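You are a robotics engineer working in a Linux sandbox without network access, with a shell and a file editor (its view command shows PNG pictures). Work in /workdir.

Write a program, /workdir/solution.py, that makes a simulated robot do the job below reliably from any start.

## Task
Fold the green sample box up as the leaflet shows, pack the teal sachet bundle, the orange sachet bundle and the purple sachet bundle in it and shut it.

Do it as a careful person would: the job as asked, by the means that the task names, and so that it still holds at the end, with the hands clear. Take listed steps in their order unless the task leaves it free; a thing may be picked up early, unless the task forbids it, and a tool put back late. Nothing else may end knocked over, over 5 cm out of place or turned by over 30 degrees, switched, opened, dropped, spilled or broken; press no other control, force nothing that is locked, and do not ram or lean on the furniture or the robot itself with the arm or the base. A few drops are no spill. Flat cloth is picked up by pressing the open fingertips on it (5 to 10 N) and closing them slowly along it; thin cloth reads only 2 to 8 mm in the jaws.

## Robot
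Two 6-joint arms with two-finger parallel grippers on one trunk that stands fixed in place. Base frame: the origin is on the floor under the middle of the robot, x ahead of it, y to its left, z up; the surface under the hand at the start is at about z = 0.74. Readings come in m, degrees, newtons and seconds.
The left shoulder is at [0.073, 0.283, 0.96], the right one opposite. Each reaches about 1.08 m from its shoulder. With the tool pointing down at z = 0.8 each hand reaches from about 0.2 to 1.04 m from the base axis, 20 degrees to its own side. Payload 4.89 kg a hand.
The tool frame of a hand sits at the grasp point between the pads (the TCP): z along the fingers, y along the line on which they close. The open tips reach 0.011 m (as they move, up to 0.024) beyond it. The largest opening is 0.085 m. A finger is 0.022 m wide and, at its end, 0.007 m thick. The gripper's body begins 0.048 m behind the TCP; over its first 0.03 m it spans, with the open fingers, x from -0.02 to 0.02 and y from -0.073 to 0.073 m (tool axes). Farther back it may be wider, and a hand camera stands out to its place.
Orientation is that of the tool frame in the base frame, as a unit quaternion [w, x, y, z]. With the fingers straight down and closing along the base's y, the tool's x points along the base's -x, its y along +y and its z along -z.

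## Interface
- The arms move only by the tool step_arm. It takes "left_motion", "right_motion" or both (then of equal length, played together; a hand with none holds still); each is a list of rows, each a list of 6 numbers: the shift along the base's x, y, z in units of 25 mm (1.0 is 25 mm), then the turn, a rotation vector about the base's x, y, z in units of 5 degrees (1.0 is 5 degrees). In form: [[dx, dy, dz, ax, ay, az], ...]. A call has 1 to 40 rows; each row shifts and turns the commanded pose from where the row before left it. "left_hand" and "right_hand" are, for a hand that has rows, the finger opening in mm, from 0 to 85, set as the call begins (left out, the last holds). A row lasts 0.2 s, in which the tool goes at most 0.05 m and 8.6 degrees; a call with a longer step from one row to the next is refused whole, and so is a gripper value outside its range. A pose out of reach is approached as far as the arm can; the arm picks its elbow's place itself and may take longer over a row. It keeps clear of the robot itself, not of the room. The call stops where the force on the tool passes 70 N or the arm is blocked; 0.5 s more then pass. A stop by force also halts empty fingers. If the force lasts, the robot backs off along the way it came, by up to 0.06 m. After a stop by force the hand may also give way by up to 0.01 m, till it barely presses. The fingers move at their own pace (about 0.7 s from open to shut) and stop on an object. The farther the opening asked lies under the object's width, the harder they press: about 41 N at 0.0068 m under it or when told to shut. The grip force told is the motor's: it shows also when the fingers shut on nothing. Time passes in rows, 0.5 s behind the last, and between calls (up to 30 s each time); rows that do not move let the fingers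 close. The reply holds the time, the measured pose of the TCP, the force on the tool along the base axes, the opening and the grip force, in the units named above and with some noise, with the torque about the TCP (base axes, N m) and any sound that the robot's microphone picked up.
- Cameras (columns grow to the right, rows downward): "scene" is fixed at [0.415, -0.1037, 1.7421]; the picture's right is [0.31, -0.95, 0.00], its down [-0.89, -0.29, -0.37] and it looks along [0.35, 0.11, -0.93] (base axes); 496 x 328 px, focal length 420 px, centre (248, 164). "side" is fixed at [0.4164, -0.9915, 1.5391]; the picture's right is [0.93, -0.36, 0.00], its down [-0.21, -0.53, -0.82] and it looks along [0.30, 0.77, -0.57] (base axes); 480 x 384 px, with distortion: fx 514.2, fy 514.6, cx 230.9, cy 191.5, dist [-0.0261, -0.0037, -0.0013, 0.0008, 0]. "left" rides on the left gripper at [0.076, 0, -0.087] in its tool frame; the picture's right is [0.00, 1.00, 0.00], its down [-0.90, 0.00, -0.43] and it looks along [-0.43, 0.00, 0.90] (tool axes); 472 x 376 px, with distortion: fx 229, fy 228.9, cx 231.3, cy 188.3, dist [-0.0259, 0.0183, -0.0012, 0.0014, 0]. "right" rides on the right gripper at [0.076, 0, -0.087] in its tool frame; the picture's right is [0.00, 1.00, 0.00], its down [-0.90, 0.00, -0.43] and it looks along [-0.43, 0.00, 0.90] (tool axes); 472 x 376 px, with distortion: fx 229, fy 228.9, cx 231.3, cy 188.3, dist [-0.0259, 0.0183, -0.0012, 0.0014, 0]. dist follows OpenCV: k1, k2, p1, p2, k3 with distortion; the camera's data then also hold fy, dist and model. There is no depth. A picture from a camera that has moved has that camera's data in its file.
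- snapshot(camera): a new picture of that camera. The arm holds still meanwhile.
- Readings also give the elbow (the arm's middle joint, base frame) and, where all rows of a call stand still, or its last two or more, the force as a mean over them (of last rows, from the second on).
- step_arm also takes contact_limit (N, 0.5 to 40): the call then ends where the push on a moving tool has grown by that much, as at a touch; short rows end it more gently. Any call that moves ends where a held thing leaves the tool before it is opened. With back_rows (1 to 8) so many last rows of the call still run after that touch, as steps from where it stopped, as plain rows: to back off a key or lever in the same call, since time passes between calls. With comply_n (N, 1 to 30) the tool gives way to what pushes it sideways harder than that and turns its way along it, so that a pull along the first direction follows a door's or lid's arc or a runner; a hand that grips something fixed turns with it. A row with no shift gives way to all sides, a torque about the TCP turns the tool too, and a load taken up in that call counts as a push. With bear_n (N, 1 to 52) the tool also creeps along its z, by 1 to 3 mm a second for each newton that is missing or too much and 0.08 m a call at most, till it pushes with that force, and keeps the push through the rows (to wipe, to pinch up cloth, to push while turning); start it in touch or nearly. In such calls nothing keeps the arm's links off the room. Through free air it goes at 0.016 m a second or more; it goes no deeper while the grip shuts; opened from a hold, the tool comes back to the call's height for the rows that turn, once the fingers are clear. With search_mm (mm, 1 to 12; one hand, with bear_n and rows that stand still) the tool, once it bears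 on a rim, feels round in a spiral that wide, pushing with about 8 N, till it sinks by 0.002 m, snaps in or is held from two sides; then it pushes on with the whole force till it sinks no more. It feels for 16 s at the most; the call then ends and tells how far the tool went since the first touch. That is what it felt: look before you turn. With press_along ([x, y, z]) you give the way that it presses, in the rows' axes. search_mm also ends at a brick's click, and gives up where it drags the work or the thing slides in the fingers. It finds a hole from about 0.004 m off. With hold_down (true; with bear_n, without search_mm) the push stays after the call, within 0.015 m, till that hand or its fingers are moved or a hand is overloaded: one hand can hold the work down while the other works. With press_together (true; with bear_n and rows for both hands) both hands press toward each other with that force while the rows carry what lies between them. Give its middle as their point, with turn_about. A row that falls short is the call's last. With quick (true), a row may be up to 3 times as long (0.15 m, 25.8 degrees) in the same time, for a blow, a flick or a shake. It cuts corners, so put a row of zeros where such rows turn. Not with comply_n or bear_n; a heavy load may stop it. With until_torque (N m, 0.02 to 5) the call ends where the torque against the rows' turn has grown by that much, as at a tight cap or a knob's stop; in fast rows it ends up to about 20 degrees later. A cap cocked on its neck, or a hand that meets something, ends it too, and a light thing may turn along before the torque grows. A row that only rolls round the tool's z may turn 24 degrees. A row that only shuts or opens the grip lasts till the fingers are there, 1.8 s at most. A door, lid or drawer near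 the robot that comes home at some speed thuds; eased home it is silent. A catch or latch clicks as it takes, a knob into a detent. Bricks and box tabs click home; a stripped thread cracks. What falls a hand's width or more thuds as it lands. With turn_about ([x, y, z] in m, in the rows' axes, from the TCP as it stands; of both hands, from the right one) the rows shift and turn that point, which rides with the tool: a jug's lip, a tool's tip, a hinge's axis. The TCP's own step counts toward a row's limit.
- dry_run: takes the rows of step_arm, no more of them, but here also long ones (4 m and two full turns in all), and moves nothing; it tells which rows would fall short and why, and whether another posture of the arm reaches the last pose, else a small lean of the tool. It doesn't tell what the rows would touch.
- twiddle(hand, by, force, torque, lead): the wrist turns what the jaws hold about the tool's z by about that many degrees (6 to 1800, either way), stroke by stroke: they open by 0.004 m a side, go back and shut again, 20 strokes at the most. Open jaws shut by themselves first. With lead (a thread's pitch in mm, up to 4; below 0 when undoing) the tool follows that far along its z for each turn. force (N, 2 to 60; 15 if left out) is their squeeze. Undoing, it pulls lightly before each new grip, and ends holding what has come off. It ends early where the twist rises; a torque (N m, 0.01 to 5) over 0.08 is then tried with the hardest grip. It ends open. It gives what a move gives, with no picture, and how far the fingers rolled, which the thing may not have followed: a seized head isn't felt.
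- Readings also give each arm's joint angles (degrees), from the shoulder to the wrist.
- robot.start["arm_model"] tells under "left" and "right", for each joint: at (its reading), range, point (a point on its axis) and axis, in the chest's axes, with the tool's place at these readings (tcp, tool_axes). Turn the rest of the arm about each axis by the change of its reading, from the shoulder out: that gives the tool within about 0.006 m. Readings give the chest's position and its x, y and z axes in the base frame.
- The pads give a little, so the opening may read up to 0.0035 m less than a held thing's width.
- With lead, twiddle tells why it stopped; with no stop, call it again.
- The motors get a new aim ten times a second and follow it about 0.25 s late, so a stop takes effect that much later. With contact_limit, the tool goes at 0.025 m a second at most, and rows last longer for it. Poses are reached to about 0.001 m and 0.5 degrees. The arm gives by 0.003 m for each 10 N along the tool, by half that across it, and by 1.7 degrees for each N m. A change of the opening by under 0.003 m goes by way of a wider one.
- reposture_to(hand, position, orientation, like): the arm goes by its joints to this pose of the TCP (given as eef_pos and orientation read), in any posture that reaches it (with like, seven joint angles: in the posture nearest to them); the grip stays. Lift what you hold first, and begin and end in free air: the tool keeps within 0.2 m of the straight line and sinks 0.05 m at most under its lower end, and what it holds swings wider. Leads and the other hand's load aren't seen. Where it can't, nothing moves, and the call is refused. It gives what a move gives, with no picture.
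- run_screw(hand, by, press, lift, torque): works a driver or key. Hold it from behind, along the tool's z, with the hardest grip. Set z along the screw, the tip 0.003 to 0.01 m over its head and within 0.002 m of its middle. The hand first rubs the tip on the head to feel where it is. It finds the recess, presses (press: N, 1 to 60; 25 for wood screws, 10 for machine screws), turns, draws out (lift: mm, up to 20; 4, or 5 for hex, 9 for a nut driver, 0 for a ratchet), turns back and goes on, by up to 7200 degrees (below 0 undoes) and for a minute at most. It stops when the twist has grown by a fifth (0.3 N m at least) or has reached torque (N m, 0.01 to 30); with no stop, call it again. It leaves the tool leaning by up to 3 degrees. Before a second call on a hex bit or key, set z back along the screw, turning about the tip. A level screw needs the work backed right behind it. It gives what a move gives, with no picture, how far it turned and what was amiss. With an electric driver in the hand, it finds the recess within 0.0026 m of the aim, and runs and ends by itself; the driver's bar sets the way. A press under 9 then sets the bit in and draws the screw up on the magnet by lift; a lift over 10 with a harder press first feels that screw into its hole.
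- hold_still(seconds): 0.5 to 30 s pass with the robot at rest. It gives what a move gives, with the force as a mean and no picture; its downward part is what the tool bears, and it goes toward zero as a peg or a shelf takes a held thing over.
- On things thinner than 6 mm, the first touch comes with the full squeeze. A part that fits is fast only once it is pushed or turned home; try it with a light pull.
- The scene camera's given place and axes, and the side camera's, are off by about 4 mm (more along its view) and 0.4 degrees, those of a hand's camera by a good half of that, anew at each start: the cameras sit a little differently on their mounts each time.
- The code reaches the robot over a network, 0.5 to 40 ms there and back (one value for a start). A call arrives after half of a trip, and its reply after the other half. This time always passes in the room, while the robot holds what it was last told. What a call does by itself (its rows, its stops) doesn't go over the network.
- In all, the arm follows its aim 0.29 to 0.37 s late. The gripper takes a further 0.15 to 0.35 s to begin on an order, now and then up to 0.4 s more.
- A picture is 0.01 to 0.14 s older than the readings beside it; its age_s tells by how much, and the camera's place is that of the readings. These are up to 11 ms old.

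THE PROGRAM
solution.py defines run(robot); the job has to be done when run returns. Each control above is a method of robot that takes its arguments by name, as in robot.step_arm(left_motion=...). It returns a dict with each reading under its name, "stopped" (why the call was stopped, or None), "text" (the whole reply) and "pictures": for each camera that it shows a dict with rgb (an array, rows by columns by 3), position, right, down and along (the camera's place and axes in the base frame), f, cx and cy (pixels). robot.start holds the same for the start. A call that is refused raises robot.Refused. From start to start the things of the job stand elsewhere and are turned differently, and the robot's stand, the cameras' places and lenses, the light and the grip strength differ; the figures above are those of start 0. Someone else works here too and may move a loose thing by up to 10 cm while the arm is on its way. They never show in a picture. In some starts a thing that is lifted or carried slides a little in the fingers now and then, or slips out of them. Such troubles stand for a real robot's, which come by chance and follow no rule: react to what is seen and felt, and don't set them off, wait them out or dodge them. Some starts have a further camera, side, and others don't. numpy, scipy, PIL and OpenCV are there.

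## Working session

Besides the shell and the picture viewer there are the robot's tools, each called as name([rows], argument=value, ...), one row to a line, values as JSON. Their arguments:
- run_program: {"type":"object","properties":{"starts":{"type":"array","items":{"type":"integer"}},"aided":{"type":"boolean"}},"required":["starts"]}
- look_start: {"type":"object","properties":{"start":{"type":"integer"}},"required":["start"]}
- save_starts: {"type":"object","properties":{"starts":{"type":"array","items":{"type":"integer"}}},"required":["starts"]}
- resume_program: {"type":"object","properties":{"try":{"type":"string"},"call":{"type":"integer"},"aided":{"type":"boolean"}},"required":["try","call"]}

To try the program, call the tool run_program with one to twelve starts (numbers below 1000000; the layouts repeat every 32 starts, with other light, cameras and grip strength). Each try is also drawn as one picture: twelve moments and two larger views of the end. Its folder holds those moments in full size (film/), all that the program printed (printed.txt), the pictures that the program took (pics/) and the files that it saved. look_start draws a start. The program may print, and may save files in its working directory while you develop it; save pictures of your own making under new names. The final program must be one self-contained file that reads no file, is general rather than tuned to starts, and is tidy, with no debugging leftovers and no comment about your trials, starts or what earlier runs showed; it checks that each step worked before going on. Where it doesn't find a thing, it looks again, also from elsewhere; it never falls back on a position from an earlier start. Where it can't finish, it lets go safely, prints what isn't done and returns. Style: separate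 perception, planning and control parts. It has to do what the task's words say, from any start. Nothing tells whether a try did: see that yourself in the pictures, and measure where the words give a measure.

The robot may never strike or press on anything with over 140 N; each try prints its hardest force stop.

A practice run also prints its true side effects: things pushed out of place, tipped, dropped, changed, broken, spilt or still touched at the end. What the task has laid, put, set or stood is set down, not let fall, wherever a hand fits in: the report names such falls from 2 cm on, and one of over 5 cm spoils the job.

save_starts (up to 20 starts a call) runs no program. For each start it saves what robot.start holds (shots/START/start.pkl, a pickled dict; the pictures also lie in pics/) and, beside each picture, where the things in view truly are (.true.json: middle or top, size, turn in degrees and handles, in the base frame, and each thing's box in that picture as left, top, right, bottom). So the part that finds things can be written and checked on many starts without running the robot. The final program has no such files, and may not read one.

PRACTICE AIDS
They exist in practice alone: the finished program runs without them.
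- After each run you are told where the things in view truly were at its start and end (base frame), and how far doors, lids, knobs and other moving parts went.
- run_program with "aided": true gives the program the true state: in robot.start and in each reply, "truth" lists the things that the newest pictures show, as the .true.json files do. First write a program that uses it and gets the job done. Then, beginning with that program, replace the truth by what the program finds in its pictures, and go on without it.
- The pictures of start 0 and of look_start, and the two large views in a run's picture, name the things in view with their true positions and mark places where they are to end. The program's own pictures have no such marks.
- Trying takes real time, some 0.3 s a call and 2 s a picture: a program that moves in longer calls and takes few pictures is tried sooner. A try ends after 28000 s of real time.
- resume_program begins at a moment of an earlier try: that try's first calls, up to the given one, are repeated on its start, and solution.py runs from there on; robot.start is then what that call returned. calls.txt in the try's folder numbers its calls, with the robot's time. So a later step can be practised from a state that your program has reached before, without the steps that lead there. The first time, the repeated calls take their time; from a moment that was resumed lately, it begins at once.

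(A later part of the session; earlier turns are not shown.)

run_program(starts=[12,4,6,9,11,13,16,25], aided=true)

```text
start 12: the program ran to its end; ended at 747 s after 341 calls; force stops 0; side effects: none; picture: runs/053_start12/film.png
truly, at the start (base frame, m): green sample box middle [0.866, -0.057, 0.741], turned 98.0 degrees; teal sachet bundle middle [0.739, 0.205, 0.751], turned 176.0 degrees; green sample box inside top [0.862, -0.058, 0.743], turned 98.0 degrees; orange sachet bundle middle [1.051, 0.052, 0.751], turned 165.0 degrees; purple sachet bundle middle [0.897, -0.356, 0.751], turned 61.0 degrees; green sample box right lid wing middle [0.694, 0.038, 0.741], turned to 0.0 degrees (shut 90.0, open 0.0); green sample box right inner wall middle [0.84, 0.138, 0.741], turned to -0.0 degrees (shut 90.0, open 0.0); green sample box left lid wing middle [0.725, -0.194, 0.741], turned to 0.0 degrees (shut 90.0, open 0.0); green sample box right back ear middle [0.772, 0.059, 0.741], turned to 0.0 degrees (shut 90.0, open 0.0); green sample box right wall top middle [0.844, 0.108, 0.741], turned to -0.0 degrees (shut 90.0, open 0.0); green sample box left back ear middle [0.805, -0.194, 0.741], turned to 0.0 degrees (shut 90.0, open 0.0); green sample box right outer wall middle [0.848, 0.078, 0.741], turned to -0.0 degrees (shut 90.0, open 0.0); green sample box tuck flap middle [0.637, -0.088, 0.741], turned to -0.0 degrees (shut 90.0, open 0.0); green sample box left inner wall middle [0.892, -0.252, 0.741], turned to 0.0 degrees (shut 90.0, open 0.0); green sample box left wall top middle [0.888, -0.223, 0.741], turned to -0.0 degrees (shut 90.0, open 0.0); green sample box lid middle [0.71, -0.078, 0.741], turned to -0.0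 degrees (shut 90.0, open 0.0)
truly, at the end (base frame, m): green sample box middle [0.748, -0.035, 0.741], turned -90.0 degrees; teal sachet bundle middle [0.74, 0.379, 0.751], turned 175.0 degrees; green sample box inside top [0.752, -0.035, 0.743], turned -90.0 degrees; orange sachet bundle middle [1.021, 0.24, 0.751], turned 166.0 degrees; purple sachet bundle middle [0.897, -0.356, 0.751], turned 61.0 degrees; green sample box tuck flap middle [0.806, -0.035, 0.92], turned to 0.9 degrees (shut 90.0, open 0.0); green sample box left lid wing middle [0.804, 0.082, 0.847], turned to -0.0 degrees (shut 90.0, open 0.0); green sample box right lid wing middle [0.804, -0.152, 0.847], turned to -0.0 degrees (shut 90.0, open 0.0); green sample box left inner wall middle [0.748, 0.082, 0.804], turned to 42.4 degrees (shut 90.0, open 0.0); green sample box right wall top middle [0.748, -0.14, 0.796], turned to 94.0 degrees (shut 90.0, open 0.0); green sample box left wall top middle [0.748, 0.106, 0.788], turned to 56.2 degrees (shut 90.0, open 0.0); green sample box lid middle [0.804, -0.035, 0.846], turned to 0.5 degrees (shut 90.0, open 0.0); green sample box left front ear middle [0.718, 0.072, 0.768], turned to 86.5 degrees (shut 90.0, open 0.0); green sample box right outer wall middle [0.748, -0.143, 0.769], turned to 89.5 degrees (shut 90.0, open 0.0); green sample box left back ear middle [0.778, 0.072, 0.769], turned to 85.4 degrees (shut 90.0, open 0.0); green sample box left outer wall middle [0.748, 0.091, 0.763], turned to 52.0 degrees (shut 90.0, open 0.0)
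truly, parts that move: green sample box right lid wing turns from 90 (shut) to 0 (open) degrees: 0 at the start, 0 to 0 on the way, -0 at the end; green sample box right inner wall turns from 90 (shut) to 0 (open) degrees: -0 at the start, -0 to 110.2 on the way, 85.2 at the end; green sample box left lid wing turns from 90 (shut) to 0 (open) degrees: 0 at the start, 0 to 0.1 on the way, -0 at the end; green sample box right back ear turns from 90 (shut) to 0 (open) degrees: 0 at the start, -71.1 to 146 on the way, 89.4 at the end; green sample box right wall top turns from 90 (shut) to 0 (open) degrees: -0 at the start, -0.1 to 99 on the way, 94 at the end; green sample box left back ear turns from 90 (shut) to 0 (open) degrees: 0 at the start, -71.1 to 147.4 on the way, 85.4 at the end; green sample box right outer wall turns from 90 (shut) to 0 (open) degrees: -0 at the start, -1.1 to 90.4 on the way, 89.5 at the end; green sample box tuck flap turns from 90 (shut) to 0 (open) degrees: -0 at the start, -0 to 2.3 on the way, 0.9 at the end
   edge 678.0 {'teal': (array([742., 205.]), array([3., 0.])), 'orange': (array([1057.,   50.]), array([ 6., -2.])), 'purple': (array([ 896., -360.]), array([-1., -4.]))}
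   !!!! OFF ['left inner', 'left top']
   !!!! OFF ['left inner', 'left top']
   !!!! OFF ['left inner', 'left top']
   !!!! OFF ['left inner', 'left top']
Not done: folding the box, packing the bundles, shutting the box (these creases do not stay folded: left outer, left top, left inner)

start 4: the program ran to its end; ended at 798 s after 397 calls; force stops 0; side effects: none; picture: runs/053_start4/film.png
truly, at the start (base frame, m): green sample box middle [0.801, -0.095, 0.741], turned 150.0 degrees; teal sachet bundle middle [0.725, 0.149, 0.751], turned 66.0 degrees; green sample box inside top [0.799, -0.099, 0.743], turned 150.0 degrees; orange sachet bundle middle [0.845, 0.188, 0.751], turned 57.0 degrees; purple sachet bundle middle [0.799, -0.408, 0.751], turned 6.0 degrees; green sample box tuck flap middle [0.685, -0.294, 0.741], turned to -0.0 degrees (shut 90.0, open 0.0); green sample box lid middle [0.722, -0.23, 0.741], turned to -0.0 degrees (shut 90.0, open 0.0); green sample box right lid wing middle [0.621, -0.172, 0.741], turned to 0.0 degrees (shut 90.0, open 0.0); green sample box right inner wall middle [0.632, 0.004, 0.741], turned to 0.0 degrees (shut 90.0, open 0.0); green sample box back wall middle [0.761, -0.163, 0.741], turned to -0.0 degrees (shut 90.0, open 0.0); green sample box left lid wing middle [0.823, -0.29, 0.741], turned to 0.0 degrees (shut 90.0, open 0.0); green sample box right back ear middle [0.652, -0.098, 0.741], turned to 0.0 degrees (shut 90.0, open 0.0); green sample box right front ear middle [0.731, 0.036, 0.741], turned to -0.0 degrees (shut 90.0, open 0.0); green sample box right wall top middle [0.657, -0.011, 0.741], turned to 0.0 degrees (shut 90.0, open 0.0); green sample box right outer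 wall middle [0.684, -0.026, 0.741], turned to -0.0 degrees (shut 90.0, open 0.0); green sample box left back ear middle [0.872, -0.226, 0.741], turned to 0.0 degrees (shut 90.0, open 0.0)
truly, at the end (base frame, m): green sample box middle [0.668, -0.03, 0.741], turned -91.0 degrees; teal sachet bundle middle [0.674, 0.032, 0.754], turned 0.0 degrees; orange sachet bundle middle [0.674, -0.089, 0.754], turned -1.0 degrees; purple sachet bundle middle [0.671, -0.028, 0.754], turned -1.0 degrees; green sample box right wall top middle [0.666, -0.135, 0.796], turned to 92.1 degrees (shut 90.0, open 0.0); green sample box left wall top middle [0.669, 0.075, 0.796], turned to 91.4 degrees (shut 90.0, open 0.0); green sample box right lid wing middle [0.667, -0.127, 0.774], turned to 88.9 degrees (shut 90.0, open 0.0); green sample box left lid wing middle [0.67, 0.067, 0.774], turned to 88.9 degrees (shut 90.0, open 0.0); green sample box right front ear middle [0.634, -0.135, 0.77], turned to 89.4 degrees (shut 90.0, open 0.0); green sample box right outer wall middle [0.666, -0.139, 0.769], turned to 89.5 degrees (shut 90.0, open 0.0); green sample box right inner wall middle [0.666, -0.131, 0.77], turned to 87.2 degrees (shut 90.0, open 0.0); green sample box left front ear middle [0.637, 0.076, 0.77], turned to 89.4 degrees (shut 90.0, open 0.0); green sample box left outer wall middle [0.669, 0.079, 0.769], turned to 89.5 degrees (shut 90.0, open 0.0); green sample box left inner wall middle [0.669, 0.071, 0.77], turned to 87.8 degrees (shut 90.0, open 0.0); green sample box left back ear middle [0.698, 0.075, 0.767], turned to 89.4 degrees (shut 90.0, open 0.0); green sample box lid middle [0.668, -0.03, 0.794], turned to 91.3 degrees (shut 90.0, open 0.0)
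truly, parts that move: green sample box tuck flap turns from 90 (shut) to 0 (open) degrees: -0 at the start, -0 to 107.8 on the way, 88.1 at the end; green sample box lid turns from 90 (shut) to 0 (open) degrees: -0 at the start, -8 to 91.3 on the way, 91.3 at the end; green sample box right lid wing turns from 90 (shut) to 0 (open) degrees: 0 at the start, 0 to 149.3 on the way, 88.9 at the end; green sample box right inner wall turns from 90 (shut) to 0 (open) degrees: 0 at the start, 0 to 103.6 on the way, 87.2 at the end; green sample box back wall turns from 90 (shut) to 0 (open) degrees: -0 at the start, -0 to 161.3 on the way, 91.4 at the end; green sample box left lid wing turns from 90 (shut) to 0 (open) degrees: 0 at the start, 0 to 148.8 on the way, 88.9 at the end; green sample box right back ear turns from 90 (shut) to 0 (open) degrees: 0 at the start, -74 to 146.2 on the way, 89.4 at the end; green sample box right front ear turns from 90 (shut) to 0 (open) degrees: -0 at the start, -5 to 152.1 on the way, 89.4 at the end
   edge 578.0 {'teal': (array([722., 149.]), array([-3.,  0.])), 'orange': (array([843., 187.]), array([-2., -1.])), 'purple': (array([ 796., -408.]), array([-3.,  0.]))}
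The box is folded, packed and shut.

start 6: the program ran to its end; ended at 385 s after 176 calls; force stops 0; side effects: none; picture: runs/053_start6/film.png
truly, at the start (base frame, m): green sample box middle [0.825, -0.024, 0.741], turned 123.0 degrees; teal sachet bundle middle [0.91, 0.219, 0.751], turned -58.0 degrees; green sample box inside top [0.822, -0.026, 0.743], turned 123.0 degrees; orange sachet bundle middle [0.914, 0.36, 0.751], turned -87.0 degrees; purple sachet bundle middle [0.815, -0.368, 0.751], turned 136.0 degrees; green sample box right inner wall middle [0.718, 0.141, 0.741], turned to -0.0 degrees (shut 90.0, open 0.0); green sample box right wall top middle [0.734, 0.116, 0.741], turned to -0.0 degrees (shut 90.0, open 0.0); green sample box tuck flap middle [0.632, -0.15, 0.741], turned to -0.0 degrees (shut 90.0, open 0.0); green sample box left lid wing middle [0.757, -0.208, 0.741], turned to 0.0 degrees (shut 90.0, open 0.0); green sample box right outer wall middle [0.751, 0.09, 0.741], turned to -0.0 degrees (shut 90.0, open 0.0); green sample box lid middle [0.694, -0.109, 0.741], turned to -0.0 degrees (shut 90.0, open 0.0); green sample box right back ear middle [0.691, 0.04, 0.741], turned to 0.0 degrees (shut 90.0, open 0.0); green sample box right front ear middle [0.821, 0.125, 0.741], turned to -0.0 degrees (shut 90.0, open 0.0); green sample box left back ear middle [0.829, -0.173, 0.741], turned to 0.0 degrees (shut 90.0, open 0.0); green sample box back wall middle [0.759, -0.067, 0.741], turned to -0.0 degrees (shut 90.0, open 0.0); green sample box right lid wing middle [0.63, -0.012, 0.741], turned to 0.0 degrees (shut 90.0, open 0.0)
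truly, at the end (base frame, m): green sample box middle [0.825, -0.024, 0.741], turned 123.0 degrees; teal sachet bundle middle [0.91, 0.219, 0.751], turned -58.0 degrees; green sample box inside top [0.822, -0.026, 0.743], turned 123.0 degrees; orange sachet bundle middle [0.914, 0.36, 0.751], turned -87.0 degrees; purple sachet bundle middle [0.815, -0.368, 0.751], turned 136.0 degrees; green sample box right outer wall middle [0.751, 0.09, 0.741], turned to -0.0 degrees (shut 90.0, open 0.0); green sample box right wall top middle [0.734, 0.116, 0.741], turned to -0.0 degrees (shut 90.0, open 0.0); green sample box left lid wing middle [0.757, -0.208, 0.741], turned to 0.0 degrees (shut 90.0, open 0.0); green sample box right inner wall middle [0.718, 0.141, 0.741], turned to -0.0 degrees (shut 90.0, open 0.0); green sample box right front ear middle [0.821, 0.125, 0.741], turned to -0.0 degrees (shut 90.0, open 0.0); green sample box lid middle [0.694, -0.109, 0.741], turned to -0.0 degrees (shut 90.0, open 0.0); green sample box left back ear middle [0.829, -0.173, 0.741], turned to 0.0 degrees (shut 90.0, open 0.0); green sample box right back ear middle [0.691, 0.04, 0.741], turned to 0.0 degrees (shut 90.0, open 0.0); green sample box back wall middle [0.759, -0.067, 0.741], turned to -0.0 degrees (shut 90.0, open 0.0); green sample box tuck flap middle [0.632, -0.15, 0.741], turned to -0.0 degrees (shut 90.0, open 0.0); green sample box left outer wall middle [0.899, -0.138, 0.741], turned to -0.0 degrees (shut 90.0, open 0.0)
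truly, parts that move: green sample box right inner wall turns from 90 (shut) to 0 (open) degrees: -0 at the start, -0 to -0 on the way, -0 at the end; green sample box right wall top turns from 90 (shut) to 0 (open) degrees: -0 at the start, -0 to -0 on the way, -0 at the end; green sample box tuck flap turns from 90 (shut) to 0 (open) degrees: -0 at the start, -0 to -0 on the way, -0 at the end; green sample box left lid wing turns from 90 (shut) to 0 (open) degrees: 0 at the start, 0 to 0 on the way, 0 at the end; green sample box right outer wall turns from 90 (shut) to 0 (open) degrees: -0 at the start, -0 to -0 on the way, -0 at the end; green sample box lid turns from 90 (shut) to 0 (open) degrees: -0 at the start, -0 to -0 on the way, -0 at the end; green sample box right back ear turns from 90 (shut) to 0 (open) degrees: 0 at the start, 0 to 0 on the way, 0 at the end; green sample box right front ear turns from 90 (shut) to 0 (open) degrees: -0 at the start, -0 to -0 on the way, -0 at the end
   edge 626.0 {'teal': (array([907., 222.]), array([-3.,  3.])), 'orange': (array([915., 366.]), array([1., 6.])), 'purple': (array([ 818., -370.]), array([ 3., -2.]))}
slide: the box is no longer where it was
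slide: the box is no longer where it was
slide: the box is no longer where it was
slide: the box is no longer where it was
slide: the box is no longer where it was
slide: the box is no longer where it was
slide: the box is no longer where it was
slide: the box is no longer where it was
slide: the box is no longer where it was
slide: the box is no longer where it was
slide: the box is no longer where it was
slide: the box is no longer where it was
slide: the box is no longer where it was
slide: the box is no longer where it was
slide: the box is no longer where it was
slide: the box is no longer where it was
Not done: folding the box, packing the bundles, shutting the box (the blank does not get to the table's edge)

start 9: the program ran to its end; ended at 754 s after 385 calls; force stops 0; side effects: none; picture: runs/053_start9/film.png
truly, at the start (base frame, m): green sample box middle [0.744, -0.015, 0.741], turned -107.0 degrees; teal sachet bundle middle [0.742, 0.294, 0.751], turned 138.0 degrees; green sample box inside top [0.748, -0.016, 0.743], turned -107.0 degrees; orange sachet bundle middle [1.002, 0.347, 0.751], turned 84.0 degrees; purple sachet bundle middle [0.852, -0.275, 0.751], turned 39.0 degrees; green sample box right inner wall middle [0.688, -0.204, 0.741], turned to 0.0 degrees (shut 90.0, open 0.0); green sample box right wall top middle [0.697, -0.175, 0.741], turned to 0.0 degrees (shut 90.0, open 0.0); green sample box right front ear middle [0.633, -0.115, 0.741], turned to -0.0 degrees (shut 90.0, open 0.0); green sample box left front ear middle [0.706, 0.129, 0.741], turned to -0.0 degrees (shut 90.0, open 0.0); green sample box right outer wall middle [0.705, -0.145, 0.741], turned to -0.0 degrees (shut 90.0, open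 0.0); green sample box left inner wall middle [0.8, 0.174, 0.741], turned to 0.0 degrees (shut 90.0, open 0.0); green sample box left wall top middle [0.792, 0.145, 0.741], turned to -0.0 degrees (shut 90.0, open 0.0); green sample box right back ear middle [0.782, -0.159, 0.741], turned to 0.0 degrees (shut 90.0, open 0.0); green sample box left outer wall middle [0.783, 0.115, 0.741], turned to -0.0 degrees (shut 90.0, open 0.0); green sample box front wall middle [0.669, 0.007, 0.741], turned to 0.0 degrees (shut 90.0, open 0.0); green sample box right lid wing middle [0.861, -0.172, 0.741], turned to 0.0 degrees (shut 90.0, open 0.0)
truly, at the end (base frame, m): green sample box middle [0.649, -0.056, 0.741], turned -94.0 degrees; teal sachet bundle middle [0.649, 0.004, 0.754], turned 177.0 degrees; orange sachet bundle middle [0.652, -0.114, 0.754], turned -1.0 degrees; purple sachet bundle middle [0.65, -0.052, 0.754], turned -3.0 degrees; green sample box right wall top middle [0.643, -0.161, 0.796], turned to 91.5 degrees (shut 90.0, open 0.0); green sample box left wall top middle [0.656, 0.049, 0.797], turned to 89.6 degrees (shut 90.0, open 0.0); green sample box right lid wing middle [0.644, -0.153, 0.774], turned to 88.9 degrees (shut 90.0, open 0.0); green sample box left lid wing middle [0.656, 0.041, 0.774], turned to 88.9 degrees (shut 90.0, open 0.0); green sample box right outer wall middle [0.643, -0.164, 0.769], turned to 89.5 degrees (shut 90.0, open 0.0); green sample box left front ear middle [0.624, 0.051, 0.77], turned to 89.4 degrees (shut 90.0, open 0.0); green sample box right inner wall middle [0.643, -0.157, 0.77], turned to 87.7 degrees (shut 90.0, open 0.0); green sample box left outer wall middle [0.656, 0.052, 0.769], turned to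 89.5 degrees (shut 90.0, open 0.0); green sample box left inner wall middle [0.655, 0.045, 0.77], turned to 89.6 degrees (shut 90.0, open 0.0); green sample box right front ear middle [0.611, -0.159, 0.77], turned to 89.4 degrees (shut 90.0, open 0.0); green sample box right back ear middle [0.671, -0.163, 0.767], turned to 89.4 degrees (shut 90.0, open 0.0); green sample box left back ear middle [0.684, 0.047, 0.767], turned to 89.4 degrees (shut 90.0, open 0.0)
truly, parts that move: green sample box right inner wall turns from 90 (shut) to 0 (open) degrees: 0 at the start, 0 to 110.6 on the way, 87.7 at the end; green sample box right wall top turns from 90 (shut) to 0 (open) degrees: 0 at the start, 0 to 99.5 on the way, 91.5 at the end; green sample box right front ear turns from 90 (shut) to 0 (open) degrees: -0 at the start, -4.6 to 150.5 on the way, 89.4 at the end; green sample box left front ear turns from 90 (shut) to 0 (open) degrees: -0 at the start, -4.6 to 143.8 on the way, 89.4 at the end; green sample box right outer wall turns from 90 (shut) to 0 (open) degrees: -0 at the start, -0 to 90.4 on the way, 89.5 at the end; green sample box left inner wall turns from 90 (shut) to 0 (open) degrees: 0 at the start, 0 to 109.9 on the way, 89.6 at the end; green sample box left wall top turns from 90 (shut) to 0 (open) degrees: -0 at the start, -0.9 to 99 on the way, 89.6 at the end; green sample box right back ear turns from 90 (shut) to 0 (open) degrees: 0 at the start, -74.7 to 146 on the way, 89.4 at the end
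   edge 578.0 {'teal': (array([743., 293.]), array([ 1., -1.])), 'orange': (array([1001.,  345.]), array([-1., -2.])), 'purple': (array([ 851., -275.]), array([-1.,  0.]))}
pack: the teal bundle slipped out of the fingers
fold_flap: stopped in row 19 (right hand): the arm was blocked (forearm on something outside); the commanded pose is now the measured one
The box is folded, packed and shut.

start 11: the program ran to its end; ended at 883 s after 418 calls; force stops 0; side effects: none; picture: runs/053_start11/film.png
truly, at the start (base frame, m): green sample box middle [0.884, 0.083, 0.741], turned 97.0 degrees; teal sachet bundle middle [0.794, 0.381, 0.751], turned 85.0 degrees; green sample box inside top [0.88, 0.082, 0.743], turned 97.0 degrees; orange sachet bundle middle [0.723, 0.278, 0.751], turned -67.0 degrees; purple sachet bundle middle [0.757, -0.34, 0.751], turned -177.0 degrees; green sample box right lid wing middle [0.715, 0.181, 0.741], turned to 0.0 degrees (shut 90.0, open 0.0); green sample box right back ear middle [0.792, 0.2, 0.741], turned to 0.0 degrees (shut 90.0, open 0.0); green sample box right inner wall middle [0.861, 0.278, 0.741], turned to 0.0 degrees (shut 90.0, open 0.0); green sample box right wall top middle [0.865, 0.248, 0.741], turned to -0.0 degrees (shut 90.0, open 0.0); green sample box right outer wall middle [0.869, 0.218, 0.741], turned to -0.0 degrees (shut 90.0, open 0.0); green sample box tuck flap middle [0.656, 0.056, 0.741], turned to 0.0 degrees (shut 90.0, open 0.0); green sample box lid middle [0.729, 0.064, 0.741], turned to -0.0 degrees (shut 90.0, open 0.0); green sample box left lid wing middle [0.742, -0.052, 0.741], turned to 0.0 degrees (shut 90.0, open 0.0); green sample box back wall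 middle [0.806, 0.073, 0.741], turned to -0.0 degrees (shut 90.0, open 0.0); green sample box right front ear middle [0.947, 0.218, 0.741], turned to -0.0 degrees (shut 90.0, open 0.0); green sample box left back ear middle [0.822, -0.053, 0.741], turned to 0.0 degrees (shut 90.0, open 0.0)
truly, at the end (base frame, m): green sample box middle [0.737, -0.039, 0.741], turned -94.0 degrees; teal sachet bundle middle [0.747, 0.023, 0.754], turned -6.0 degrees; green sample box inside top [0.741, -0.039, 0.743], turned -94.0 degrees; orange sachet bundle middle [0.741, -0.104, 0.754], turned -1.0 degrees; purple sachet bundle middle [0.739, -0.042, 0.754], turned 176.0 degrees; green sample box left lid wing middle [0.741, 0.059, 0.81], turned to 87.8 degrees (shut 90.0, open 0.0); green sample box right lid wing middle [0.729, -0.137, 0.81], turned to 87.8 degrees (shut 90.0, open 0.0); green sample box tuck flap middle [0.683, -0.036, 0.85], turned to 47.4 degrees (shut 90.0, open 0.0); green sample box right wall top middle [0.731, -0.144, 0.797], turned to 89.3 degrees (shut 90.0, open 0.0); green sample box left wall top middle [0.744, 0.066, 0.796], turned to 91.7 degrees (shut 90.0, open 0.0); green sample box lid middle [0.747, -0.04, 0.826], turned to 52.7 degrees (shut 90.0, open 0.0); green sample box left front ear middle [0.714, 0.068, 0.769], turned to 89.4 degrees (shut 90.0, open 0.0); green sample box right outer wall middle [0.73, -0.147, 0.769], turned to 89.5 degrees (shut 90.0, open 0.0); green sample box right front ear middle [0.7, -0.142, 0.769], turned to 89.4 degrees (shut 90.0, open 0.0); green sample box right inner wall middle [0.731, -0.14, 0.77], turned to 90.0 degrees (shut 90.0, open 0.0); green sample box left outer wall middle [0.744,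 0.069, 0.769], turned to 89.5 degrees (shut 90.0, open 0.0)
truly, parts that move: green sample box right lid wing turns from 90 (shut) to 0 (open) degrees: 0 at the start, 0 to 148.6 on the way, 87.8 at the end; green sample box right back ear turns from 90 (shut) to 0 (open) degrees: 0 at the start, -71.8 to 146.5 on the way, 89.4 at the end; green sample box right inner wall turns from 90 (shut) to 0 (open) degrees: 0 at the start, 0 to 109.7 on the way, 90 at the end; green sample box right wall top turns from 90 (shut) to 0 (open) degrees: -0 at the start, -0 to 99.2 on the way, 89.3 at the end; green sample box right outer wall turns from 90 (shut) to 0 (open) degrees: -0 at the start, -1.6 to 90.5 on the way, 89.5 at the end; green sample box tuck flap turns from 90 (shut) to 0 (open) degrees: 0 at the start, 0 to 105.9 on the way, 47.4 at the end; green sample box lid turns from 90 (shut) to 0 (open) degrees: -0 at the start, -6.2 to 85.3 on the way, 52.7 at the end; green sample box left lid wing turns from 90 (shut) to 0 (open) degrees: 0 at the start, 0 to 150.3 on the way, 87.8 at the end
   edge 626.0 {'teal': (array([794., 379.]), array([ 0., -2.])), 'orange': (array([721., 279.]), array([-2.,  1.])), 'purple': (array([ 758., -342.]), array([ 1., -2.]))}
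shut_lid: the lid does not go down
   !!!! OFF []
shut_lid: the lid does not go down
   !!!! OFF []
shut_lid: the lid does not go down
   !!!! OFF []
Not done: shutting the box (the lid does not stay shut)

start 13: the program ran to its end; ended at 770 s after 375 calls; force stops 0; side effects: none; picture: runs/053_start13/film.png
truly, at the start (base frame, m): green sample box middle [0.861, 0.036, 0.741], turned 93.0 degrees; teal sachet bundle middle [0.664, 0.304, 0.751], turned 96.0 degrees; green sample box inside top [0.857, 0.036, 0.743], turned 93.0 degrees; orange sachet bundle middle [0.843, 0.4, 0.751], turned -173.0 degrees; purple sachet bundle middle [0.752, -0.336, 0.751], turned 71.0 degrees; green sample box right lid wing middle [0.697, 0.145, 0.741], turned to 0.0 degrees (shut 90.0, open 0.0); green sample box left lid wing middle [0.71, -0.089, 0.741], turned to 0.0 degrees (shut 90.0, open 0.0); green sample box tuck flap middle [0.631, 0.024, 0.741], turned to -0.0 degrees (shut 90.0, open 0.0); green sample box left back ear middle [0.79, -0.095, 0.741], turned to 0.0 degrees (shut 90.0, open 0.0); green sample box right back ear middle [0.776, 0.159, 0.741], turned to 0.0 degrees (shut 90.0, open 0.0); green sample box lid middle [0.704, 0.028, 0.741], turned to -0.0 degrees (shut 90.0, open 0.0); green sample box left inner wall middle [0.871, -0.16, 0.741], turned to 0.0 degrees (shut 90.0, open 0.0)
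truly, at the end (base frame, m): green sample box middle [0.664, -0.035, 0.741], turned -91.0 degrees; teal sachet bundle middle [0.67, 0.027, 0.754], turned -6.0 degrees; green sample box inside top [0.668, -0.035, 0.743], turned -91.0 degrees; orange sachet bundle middle [0.662, -0.096, 0.754], turned 179.0 degrees; purple sachet bundle middle [0.67, -0.035, 0.754], turned -1.0 degrees; green sample box left wall top middle [0.665, 0.07, 0.796], turned to 90.5 degrees (shut 90.0, open 0.0); green sample box right wall top middle [0.663, -0.14, 0.796], turned to 91.4 degrees (shut 90.0, open 0.0); green sample box left lid wing middle [0.665, 0.062, 0.774], turned to 88.9 degrees (shut 90.0, open 0.0); green sample box right lid wing middle [0.663, -0.133, 0.774], turned to 88.9 degrees (shut 90.0, open 0.0); green sample box left front ear middle [0.633, 0.07, 0.77], turned to 89.4 degrees (shut 90.0, open 0.0); green sample box left outer wall middle [0.665, 0.073, 0.769], turned to 89.5 degrees (shut 90.0, open 0.0); green sample box left inner wall middle [0.665, 0.066, 0.77], turned to 88.7 degrees (shut 90.0, open 0.0); green sample box right front ear middle [0.631, -0.14, 0.77], turned to 89.4 degrees (shut 90.0, open 0.0); green sample box right outer wall middle [0.663, -0.144, 0.769], turned to 89.5 degrees (shut 90.0, open 0.0); green sample box right inner wall middle [0.663, -0.137, 0.77], turned to 87.9 degrees (shut 90.0, open 0.0); green sample box left back ear middle [0.693, 0.07, 0.767], turned to 89.4 degrees (shut 90.0, open 0.0)
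truly, parts that move: green sample box right lid wing turns from 90 (shut) to 0 (open) degrees: 0 at the start, 0 to 148.9 on the way, 88.9 at the end; green sample box left lid wing turns from 90 (shut) to 0 (open) degrees: 0 at the start, 0 to 149.9 on the way, 88.9 at the end; green sample box tuck flap turns from 90 (shut) to 0 (open) degrees: -0 at the start, -0 to 113.1 on the way, 88.1 at the end; green sample box left back ear turns from 90 (shut) to 0 (open) degrees: 0 at the start, -73.1 to 145.1 on the way, 89.4 at the end; green sample box right back ear turns from 90 (shut) to 0 (open) degrees: 0 at the start, -73.1 to 146.3 on the way, 89.4 at the end; green sample box lid turns from 90 (shut) to 0 (open) degrees: -0 at the start, -7.2 to 91.3 on the way, 91.3 at the end; green sample box left inner wall turns from 90 (shut) to 0 (open) degrees: 0 at the start, 0 to 109.3 on the way, 88.7 at the end; green sample box right inner wall turns from 90 (shut) to 0 (open) degrees: 0 at the start, 0 to 110.4 on the way, 87.9 at the end
   edge 578.0 {'teal': (array([663., 300.]), array([-1., -4.])), 'orange': (array([846., 401.]), array([3., 1.])), 'purple': (array([ 751., -339.]), array([-1., -3.]))}
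park: the teal bundle is not in the fingers
The box is folded, packed and shut.

start 16: the program ran to its end; ended at 784 s after 386 calls; force stops 0; side effects: none; picture: runs/053_start16/film.png
truly, at the start (base frame, m): green sample box middle [0.709, 0.105, 0.741], turned -102.0 degrees; teal sachet bundle middle [0.65, 0.37, 0.751], turned -169.0 degrees; green sample box inside top [0.713, 0.105, 0.743], turned -102.0 degrees; orange sachet bundle middle [1.006, 0.404, 0.751], turned 91.0 degrees; purple sachet bundle middle [0.758, -0.312, 0.751], turned -92.0 degrees; green sample box right inner wall middle [0.668, -0.087, 0.741], turned to 0.0 degrees (shut 90.0, open 0.0); green sample box right wall top middle [0.674, -0.058, 0.741], turned to 0.0 degrees (shut 90.0, open 0.0); green sample box right outer wall middle [0.681, -0.028, 0.741], turned to -0.0 degrees (shut 90.0, open 0.0); green sample box right front ear middle [0.607, -0.003, 0.741], turned to -0.0 degrees (shut 90.0, open 0.0); green sample box right back ear middle [0.759, -0.035, 0.741], turned to 0.0 degrees (shut 90.0, open 0.0); green sample box right lid wing middle [0.838, -0.042, 0.741], turned to 0.0 degrees (shut 90.0, open 0.0); green sample box left front ear middle [0.66, 0.246, 0.741], turned to -0.0 degrees (shut 90.0, open 0.0); green sample box front wall middle [0.632, 0.122, 0.741], turned to 0.0 degrees (shut 90.0, open 0.0); green sample box back wall middle [0.787, 0.089, 0.741], turned to -0.0 degrees (shut 90.0, open 0.0); green sample box left inner wall middle [0.75, 0.298, 0.741], turned to 0.0 degrees (shut 90.0, open 0.0); green sample box left wall top middle [0.744, 0.269, 0.741], turned to -0.0 degrees (shut 90.0, open 0.0)
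truly, at the end (base frame, m): green sample box middle [0.724, -0.034, 0.741], turned -86.0 degrees; teal sachet bundle middle [0.718, 0.032, 0.754], turned -178.0 degrees; green sample box inside top [0.728, -0.034, 0.743], turned -86.0 degrees; orange sachet bundle middle [0.727, -0.1, 0.754], turned -177.0 degrees; purple sachet bundle middle [0.727, -0.032, 0.754], turned 3.0 degrees; green sample box left lid wing middle [0.716, 0.063, 0.81], turned to 87.8 degrees (shut 90.0, open 0.0); green sample box right lid wing middle [0.728, -0.132, 0.81], turned to 87.8 degrees (shut 90.0, open 0.0); green sample box tuck flap middle [0.67, -0.037, 0.851], turned to 48.0 degrees (shut 90.0, open 0.0); green sample box left wall top middle [0.717, 0.071, 0.796], turned to 91.9 degrees (shut 90.0, open 0.0); green sample box right wall top middle [0.731, -0.139, 0.796], turned to 92.2 degrees (shut 90.0, open 0.0); green sample box lid middle [0.734, -0.033, 0.826], turned to 52.2 degrees (shut 90.0, open 0.0); green sample box right front ear middle [0.699, -0.141, 0.77], turned to 89.4 degrees (shut 90.0, open 0.0); green sample box left front ear middle [0.686, 0.069, 0.77], turned to 89.4 degrees (shut 90.0, open 0.0); green sample box left outer wall middle [0.717, 0.074, 0.769], turned to 89.5 degrees (shut 90.0, open 0.0); green sample box left inner wall middle [0.718, 0.067, 0.77], turned to 87.3 degrees (shut 90.0, open 0.0); green sample box right outer wall middle [0.731, -0.142, 0.769], turned to 89.5 degrees (shut 90.0, open 0.0)
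truly, parts that move: green sample box right inner wall turns from 90 (shut) to 0 (open) degrees: 0 at the start, 0 to 109.3 on the way, 87 at the end; green sample box right wall top turns from 90 (shut) to 0 (open) degrees: 0 at the start, 0 to 99.4 on the way, 92.2 at the end; green sample box right outer wall turns from 90 (shut) to 0 (open) degrees: -0 at the start, -0 to 90.4 on the way, 89.5 at the end; green sample box right front ear turns from 90 (shut) to 0 (open) degrees: -0 at the start, -6.7 to 149 on the way, 89.4 at the end; green sample box right back ear turns from 90 (shut) to 0 (open) degrees: 0 at the start, -74.6 to 146.3 on the way, 89.4 at the end; green sample box right lid wing turns from 90 (shut) to 0 (open) degrees: 0 at the start, 0 to 150.1 on the way, 87.8 at the end; green sample box left front ear turns from 90 (shut) to 0 (open) degrees: -0 at the start, -6.7 to 144.9 on the way, 89.4 at the end; green sample box front wall turns from 90 (shut) to 0 (open) degrees: 0 at the start, 0 to 137.9 on the way, 84.4 at the end
   edge 578.0 {'teal': (array([651., 371.]), array([1., 1.])), 'orange': (array([1010.,  403.]), array([ 4., -1.])), 'purple': (array([ 759., -312.]), array([1., 0.]))}
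shut_lid: the lid does not go down
shut_lid: the lid does not go down
shut_lid: the lid does not go down
Not done: shutting the box (the lid does not stay shut)

start 25: the program ran to its end; ended at 907 s after 448 calls; force stops 0; side effects: none; picture: runs/053_start25/film.png
truly, at the start (base frame, m): green sample box middle [0.83, -0.106, 0.741], turned 51.0 degrees; teal sachet bundle middle [0.894, 0.212, 0.751], turned -48.0 degrees; green sample box inside top [0.827, -0.104, 0.743], turned 51.0 degrees; orange sachet bundle middle [1.04, 0.194, 0.751], turned -174.0 degrees; purple sachet bundle middle [0.802, -0.335, 0.751], turned 21.0 degrees; green sample box tuck flap middle [0.651, 0.039, 0.741], turned to -0.0 degrees (shut 90.0, open 0.0); green sample box left inner wall middle [0.706, -0.259, 0.741], turned to -0.0 degrees (shut 90.0, open 0.0); green sample box right lid wing middle [0.781, 0.084, 0.741], turned to 0.0 degrees (shut 90.0, open 0.0); green sample box left wall top middle [0.725, -0.236, 0.741], turned to -0.0 degrees (shut 90.0, open 0.0); green sample box lid middle [0.708, -0.008, 0.741], turned to -0.0 degrees (shut 90.0, open 0.0); green sample box left outer wall middle [0.744, -0.212, 0.741], turned to -0.0 degrees (shut 90.0, open 0.0); green sample box left back ear middle [0.689, -0.156, 0.741], turned to 0.0 degrees (shut 90.0, open 0.0); green sample box left lid wing middle [0.634, -0.098, 0.741], turned to 0.0 degrees (shut 90.0, open 0.0); green sample box left front ear middle [0.81, -0.254, 0.741], turned to -0.0 degrees (shut 90.0, open 0.0); green sample box back wall middle [0.768, -0.056, 0.741], turned to -0.0 degrees (shut 90.0, open 0.0); green sample box right back ear middle [0.85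, 0.042, 0.741], turned to 0.0 degrees (shut 90.0, open 0.0)
truly, at the end (base frame, m): green sample box middle [0.716, -0.034, 0.741], turned -91.0 degrees; teal sachet bundle middle [0.724, 0.025, 0.754], turned -2.0 degrees; green sample box inside top [0.72, -0.034, 0.743], turned -91.0 degrees; orange sachet bundle middle [0.714, -0.095, 0.754], turned -180.0 degrees; purple sachet bundle middle [0.724, -0.034, 0.754], turned -2.0 degrees; green sample box left wall top middle [0.718, 0.071, 0.797], turned to 90.4 degrees (shut 90.0, open 0.0); green sample box right wall top middle [0.714, -0.139, 0.797], turned to 90.1 degrees (shut 90.0, open 0.0); green sample box left lid wing middle [0.719, 0.063, 0.774], turned to 88.9 degrees (shut 90.0, open 0.0); green sample box right lid wing middle [0.715, -0.131, 0.774], turned to 88.9 degrees (shut 90.0, open 0.0); green sample box left front ear middle [0.686, 0.072, 0.77], turned to 89.4 degrees (shut 90.0, open 0.0); green sample box left outer wall middle [0.718, 0.074, 0.769], turned to 89.5 degrees (shut 90.0, open 0.0); green sample box right front ear middle [0.682, -0.139, 0.77], turned to 89.4 degrees (shut 90.0, open 0.0); green sample box right outer wall middle [0.714, -0.143, 0.769], turned to 89.5 degrees (shut 90.0, open 0.0); green sample box left inner wall middle [0.718, 0.067, 0.77], turned to 88.8 degrees (shut 90.0, open 0.0); green sample box right inner wall middle [0.714, -0.135, 0.77], turned to 89.1 degrees (shut 90.0, open 0.0); green sample box right back ear middle [0.743, -0.14, 0.767], turned to 89.4 degrees (shut 90.0, open 0.0)
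truly, parts that move: green sample box tuck flap turns from 90 (shut) to 0 (open) degrees: -0 at the start, -0.2 to 109.6 on the way, 88.1 at the end; green sample box left inner wall turns from 90 (shut) to 0 (open) degrees: -0 at the start, -0 to 108.3 on the way, 88.8 at the end; green sample box right lid wing turns from 90 (shut) to 0 (open) degrees: 0 at the start, 0 to 149.1 on the way, 88.9 at the end; green sample box left wall top turns from 90 (shut) to 0 (open) degrees: -0 at the start, -1 to 99.5 on the way, 90.4 at the end; green sample box lid turns from 90 (shut) to 0 (open) degrees: -0 at the start, -6.1 to 91.3 on the way, 91.3 at the end; green sample box left outer wall turns from 90 (shut) to 0 (open) degrees: -0 at the start, -0.1 to 90.4 on the way, 89.5 at the end; green sample box left back ear turns from 90 (shut) to 0 (open) degrees: 0 at the start, -72 to 146.7 on the way, 89.4 at the end; green sample box left lid wing turns from 90 (shut) to 0 (open) degrees: 0 at the start, 0 to 148.2 on the way, 88.9 at the end
   edge 626.0 {'teal': (array([891., 214.]), array([-3.,  2.])), 'orange': (array([1043.,  196.]), array([3., 2.])), 'purple': (array([ 798., -337.]), array([-4., -2.]))}
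slide: the blank does not slide freely
slide: the blank does not slide freely
slide: the blank does not slide freely
The box is folded, packed and shut.
```

```bash
cd /workdir; ls; ls runs | tail -20; wc -l src/*.py; cat dev/t9.out | tail -30
```

```text
__pycache__
dev
exp.py
lib0.py
log.txt
pics
runs
shots
solution.py
src
start0
046_start2
047_start12
047_start2
047_start22
047_start24
047_start5
047_start7
048_start22
049_start22
050_start22
051_start22
052_start22
053_start11
053_start12
053_start13
053_start16
053_start25
053_start4
053_start6
053_start9
  180 src/a_geometry.py
  305 src/b_perception.py
  125 src/c_control.py
  324 src/d_planning.py
  117 src/e_bench.py
  282 src/f_folding.py
  138 src/g_packing.py
  143 src/h_job.py
 1614 total
2 [808.3 -42.3] 144 e626 2 2 2 2 2
3 [753.6 -14. ] -65 e570 1 2 2 1 1
4 [801.2 -95.2] 150 e574 2 2 2 2 2
5 [752.6  72.9] -105 e578 1 2 2 1 1
6 [825.1 -23.9] 123 e626 2 2 2 2 2
7 [770.8  15.2] -47 e574 1 2 2 1 1
8 [723.4   2.9] -110 e578 1 2 2 1 1
9 [744.1 -14.9] -107 e574 1 2 2 1 1
10 [754.4 -75.6] -84 e630 1 2 2 1 1
11 [884.1  82.7] 96 e626 2 2 2 3 3
12 [866.  -57.1] 98 e678 3 3 3 FAIL0(934,2,98) FAIL0(938,-112,98)
13 [861.  36.] 93 e574 2 2 2 2 3
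14 [ 761.7 -118.6] -126 e574 1 2 2 1 1
15 [ 857.9 -134.8] 119 e578 2 2 2 2 3
16 [709.  105.3] -102 e582 1 2 2 1 1
17 [875.9 -28.1] 99 e626 2 3 2 2 3
18 [732.4  30.9] -67 e574 1 1 2 1 1
19 [786.7 -11.9] -60 e582 1 2 2 1 1
20 [754.2 -65.6] -101 e578 1 2 2 1 1
21 [806.9  21.3] -91 e574 1 2 2 1 1
22 [752.1 -21.2] -67 e630 1 2 2 1 1
23 [746.9 -14. ] -115 e578 1 2 2 1 1
24 [ 804.  -249.9] 98 e574 2 2 2 3 2
25 [ 830.  -106.1] 51 e622 2 2 2 3 3
26 [756.7 -49. ] -128 e622 1 2 2 1 1
27 [774.  -23.7] -83 e574 1 2 2 1 1
28 [726.6  57.3] -86 e574 1 2 2 1 1
29 [857.6 -32.2] 116 e578 2 2 2 2 2
30 [731.5 -17.9] -82 e630 1 2 2 1 1
31 [ 755.2 -127.1] -75 e586 1 2 2 1 1
```

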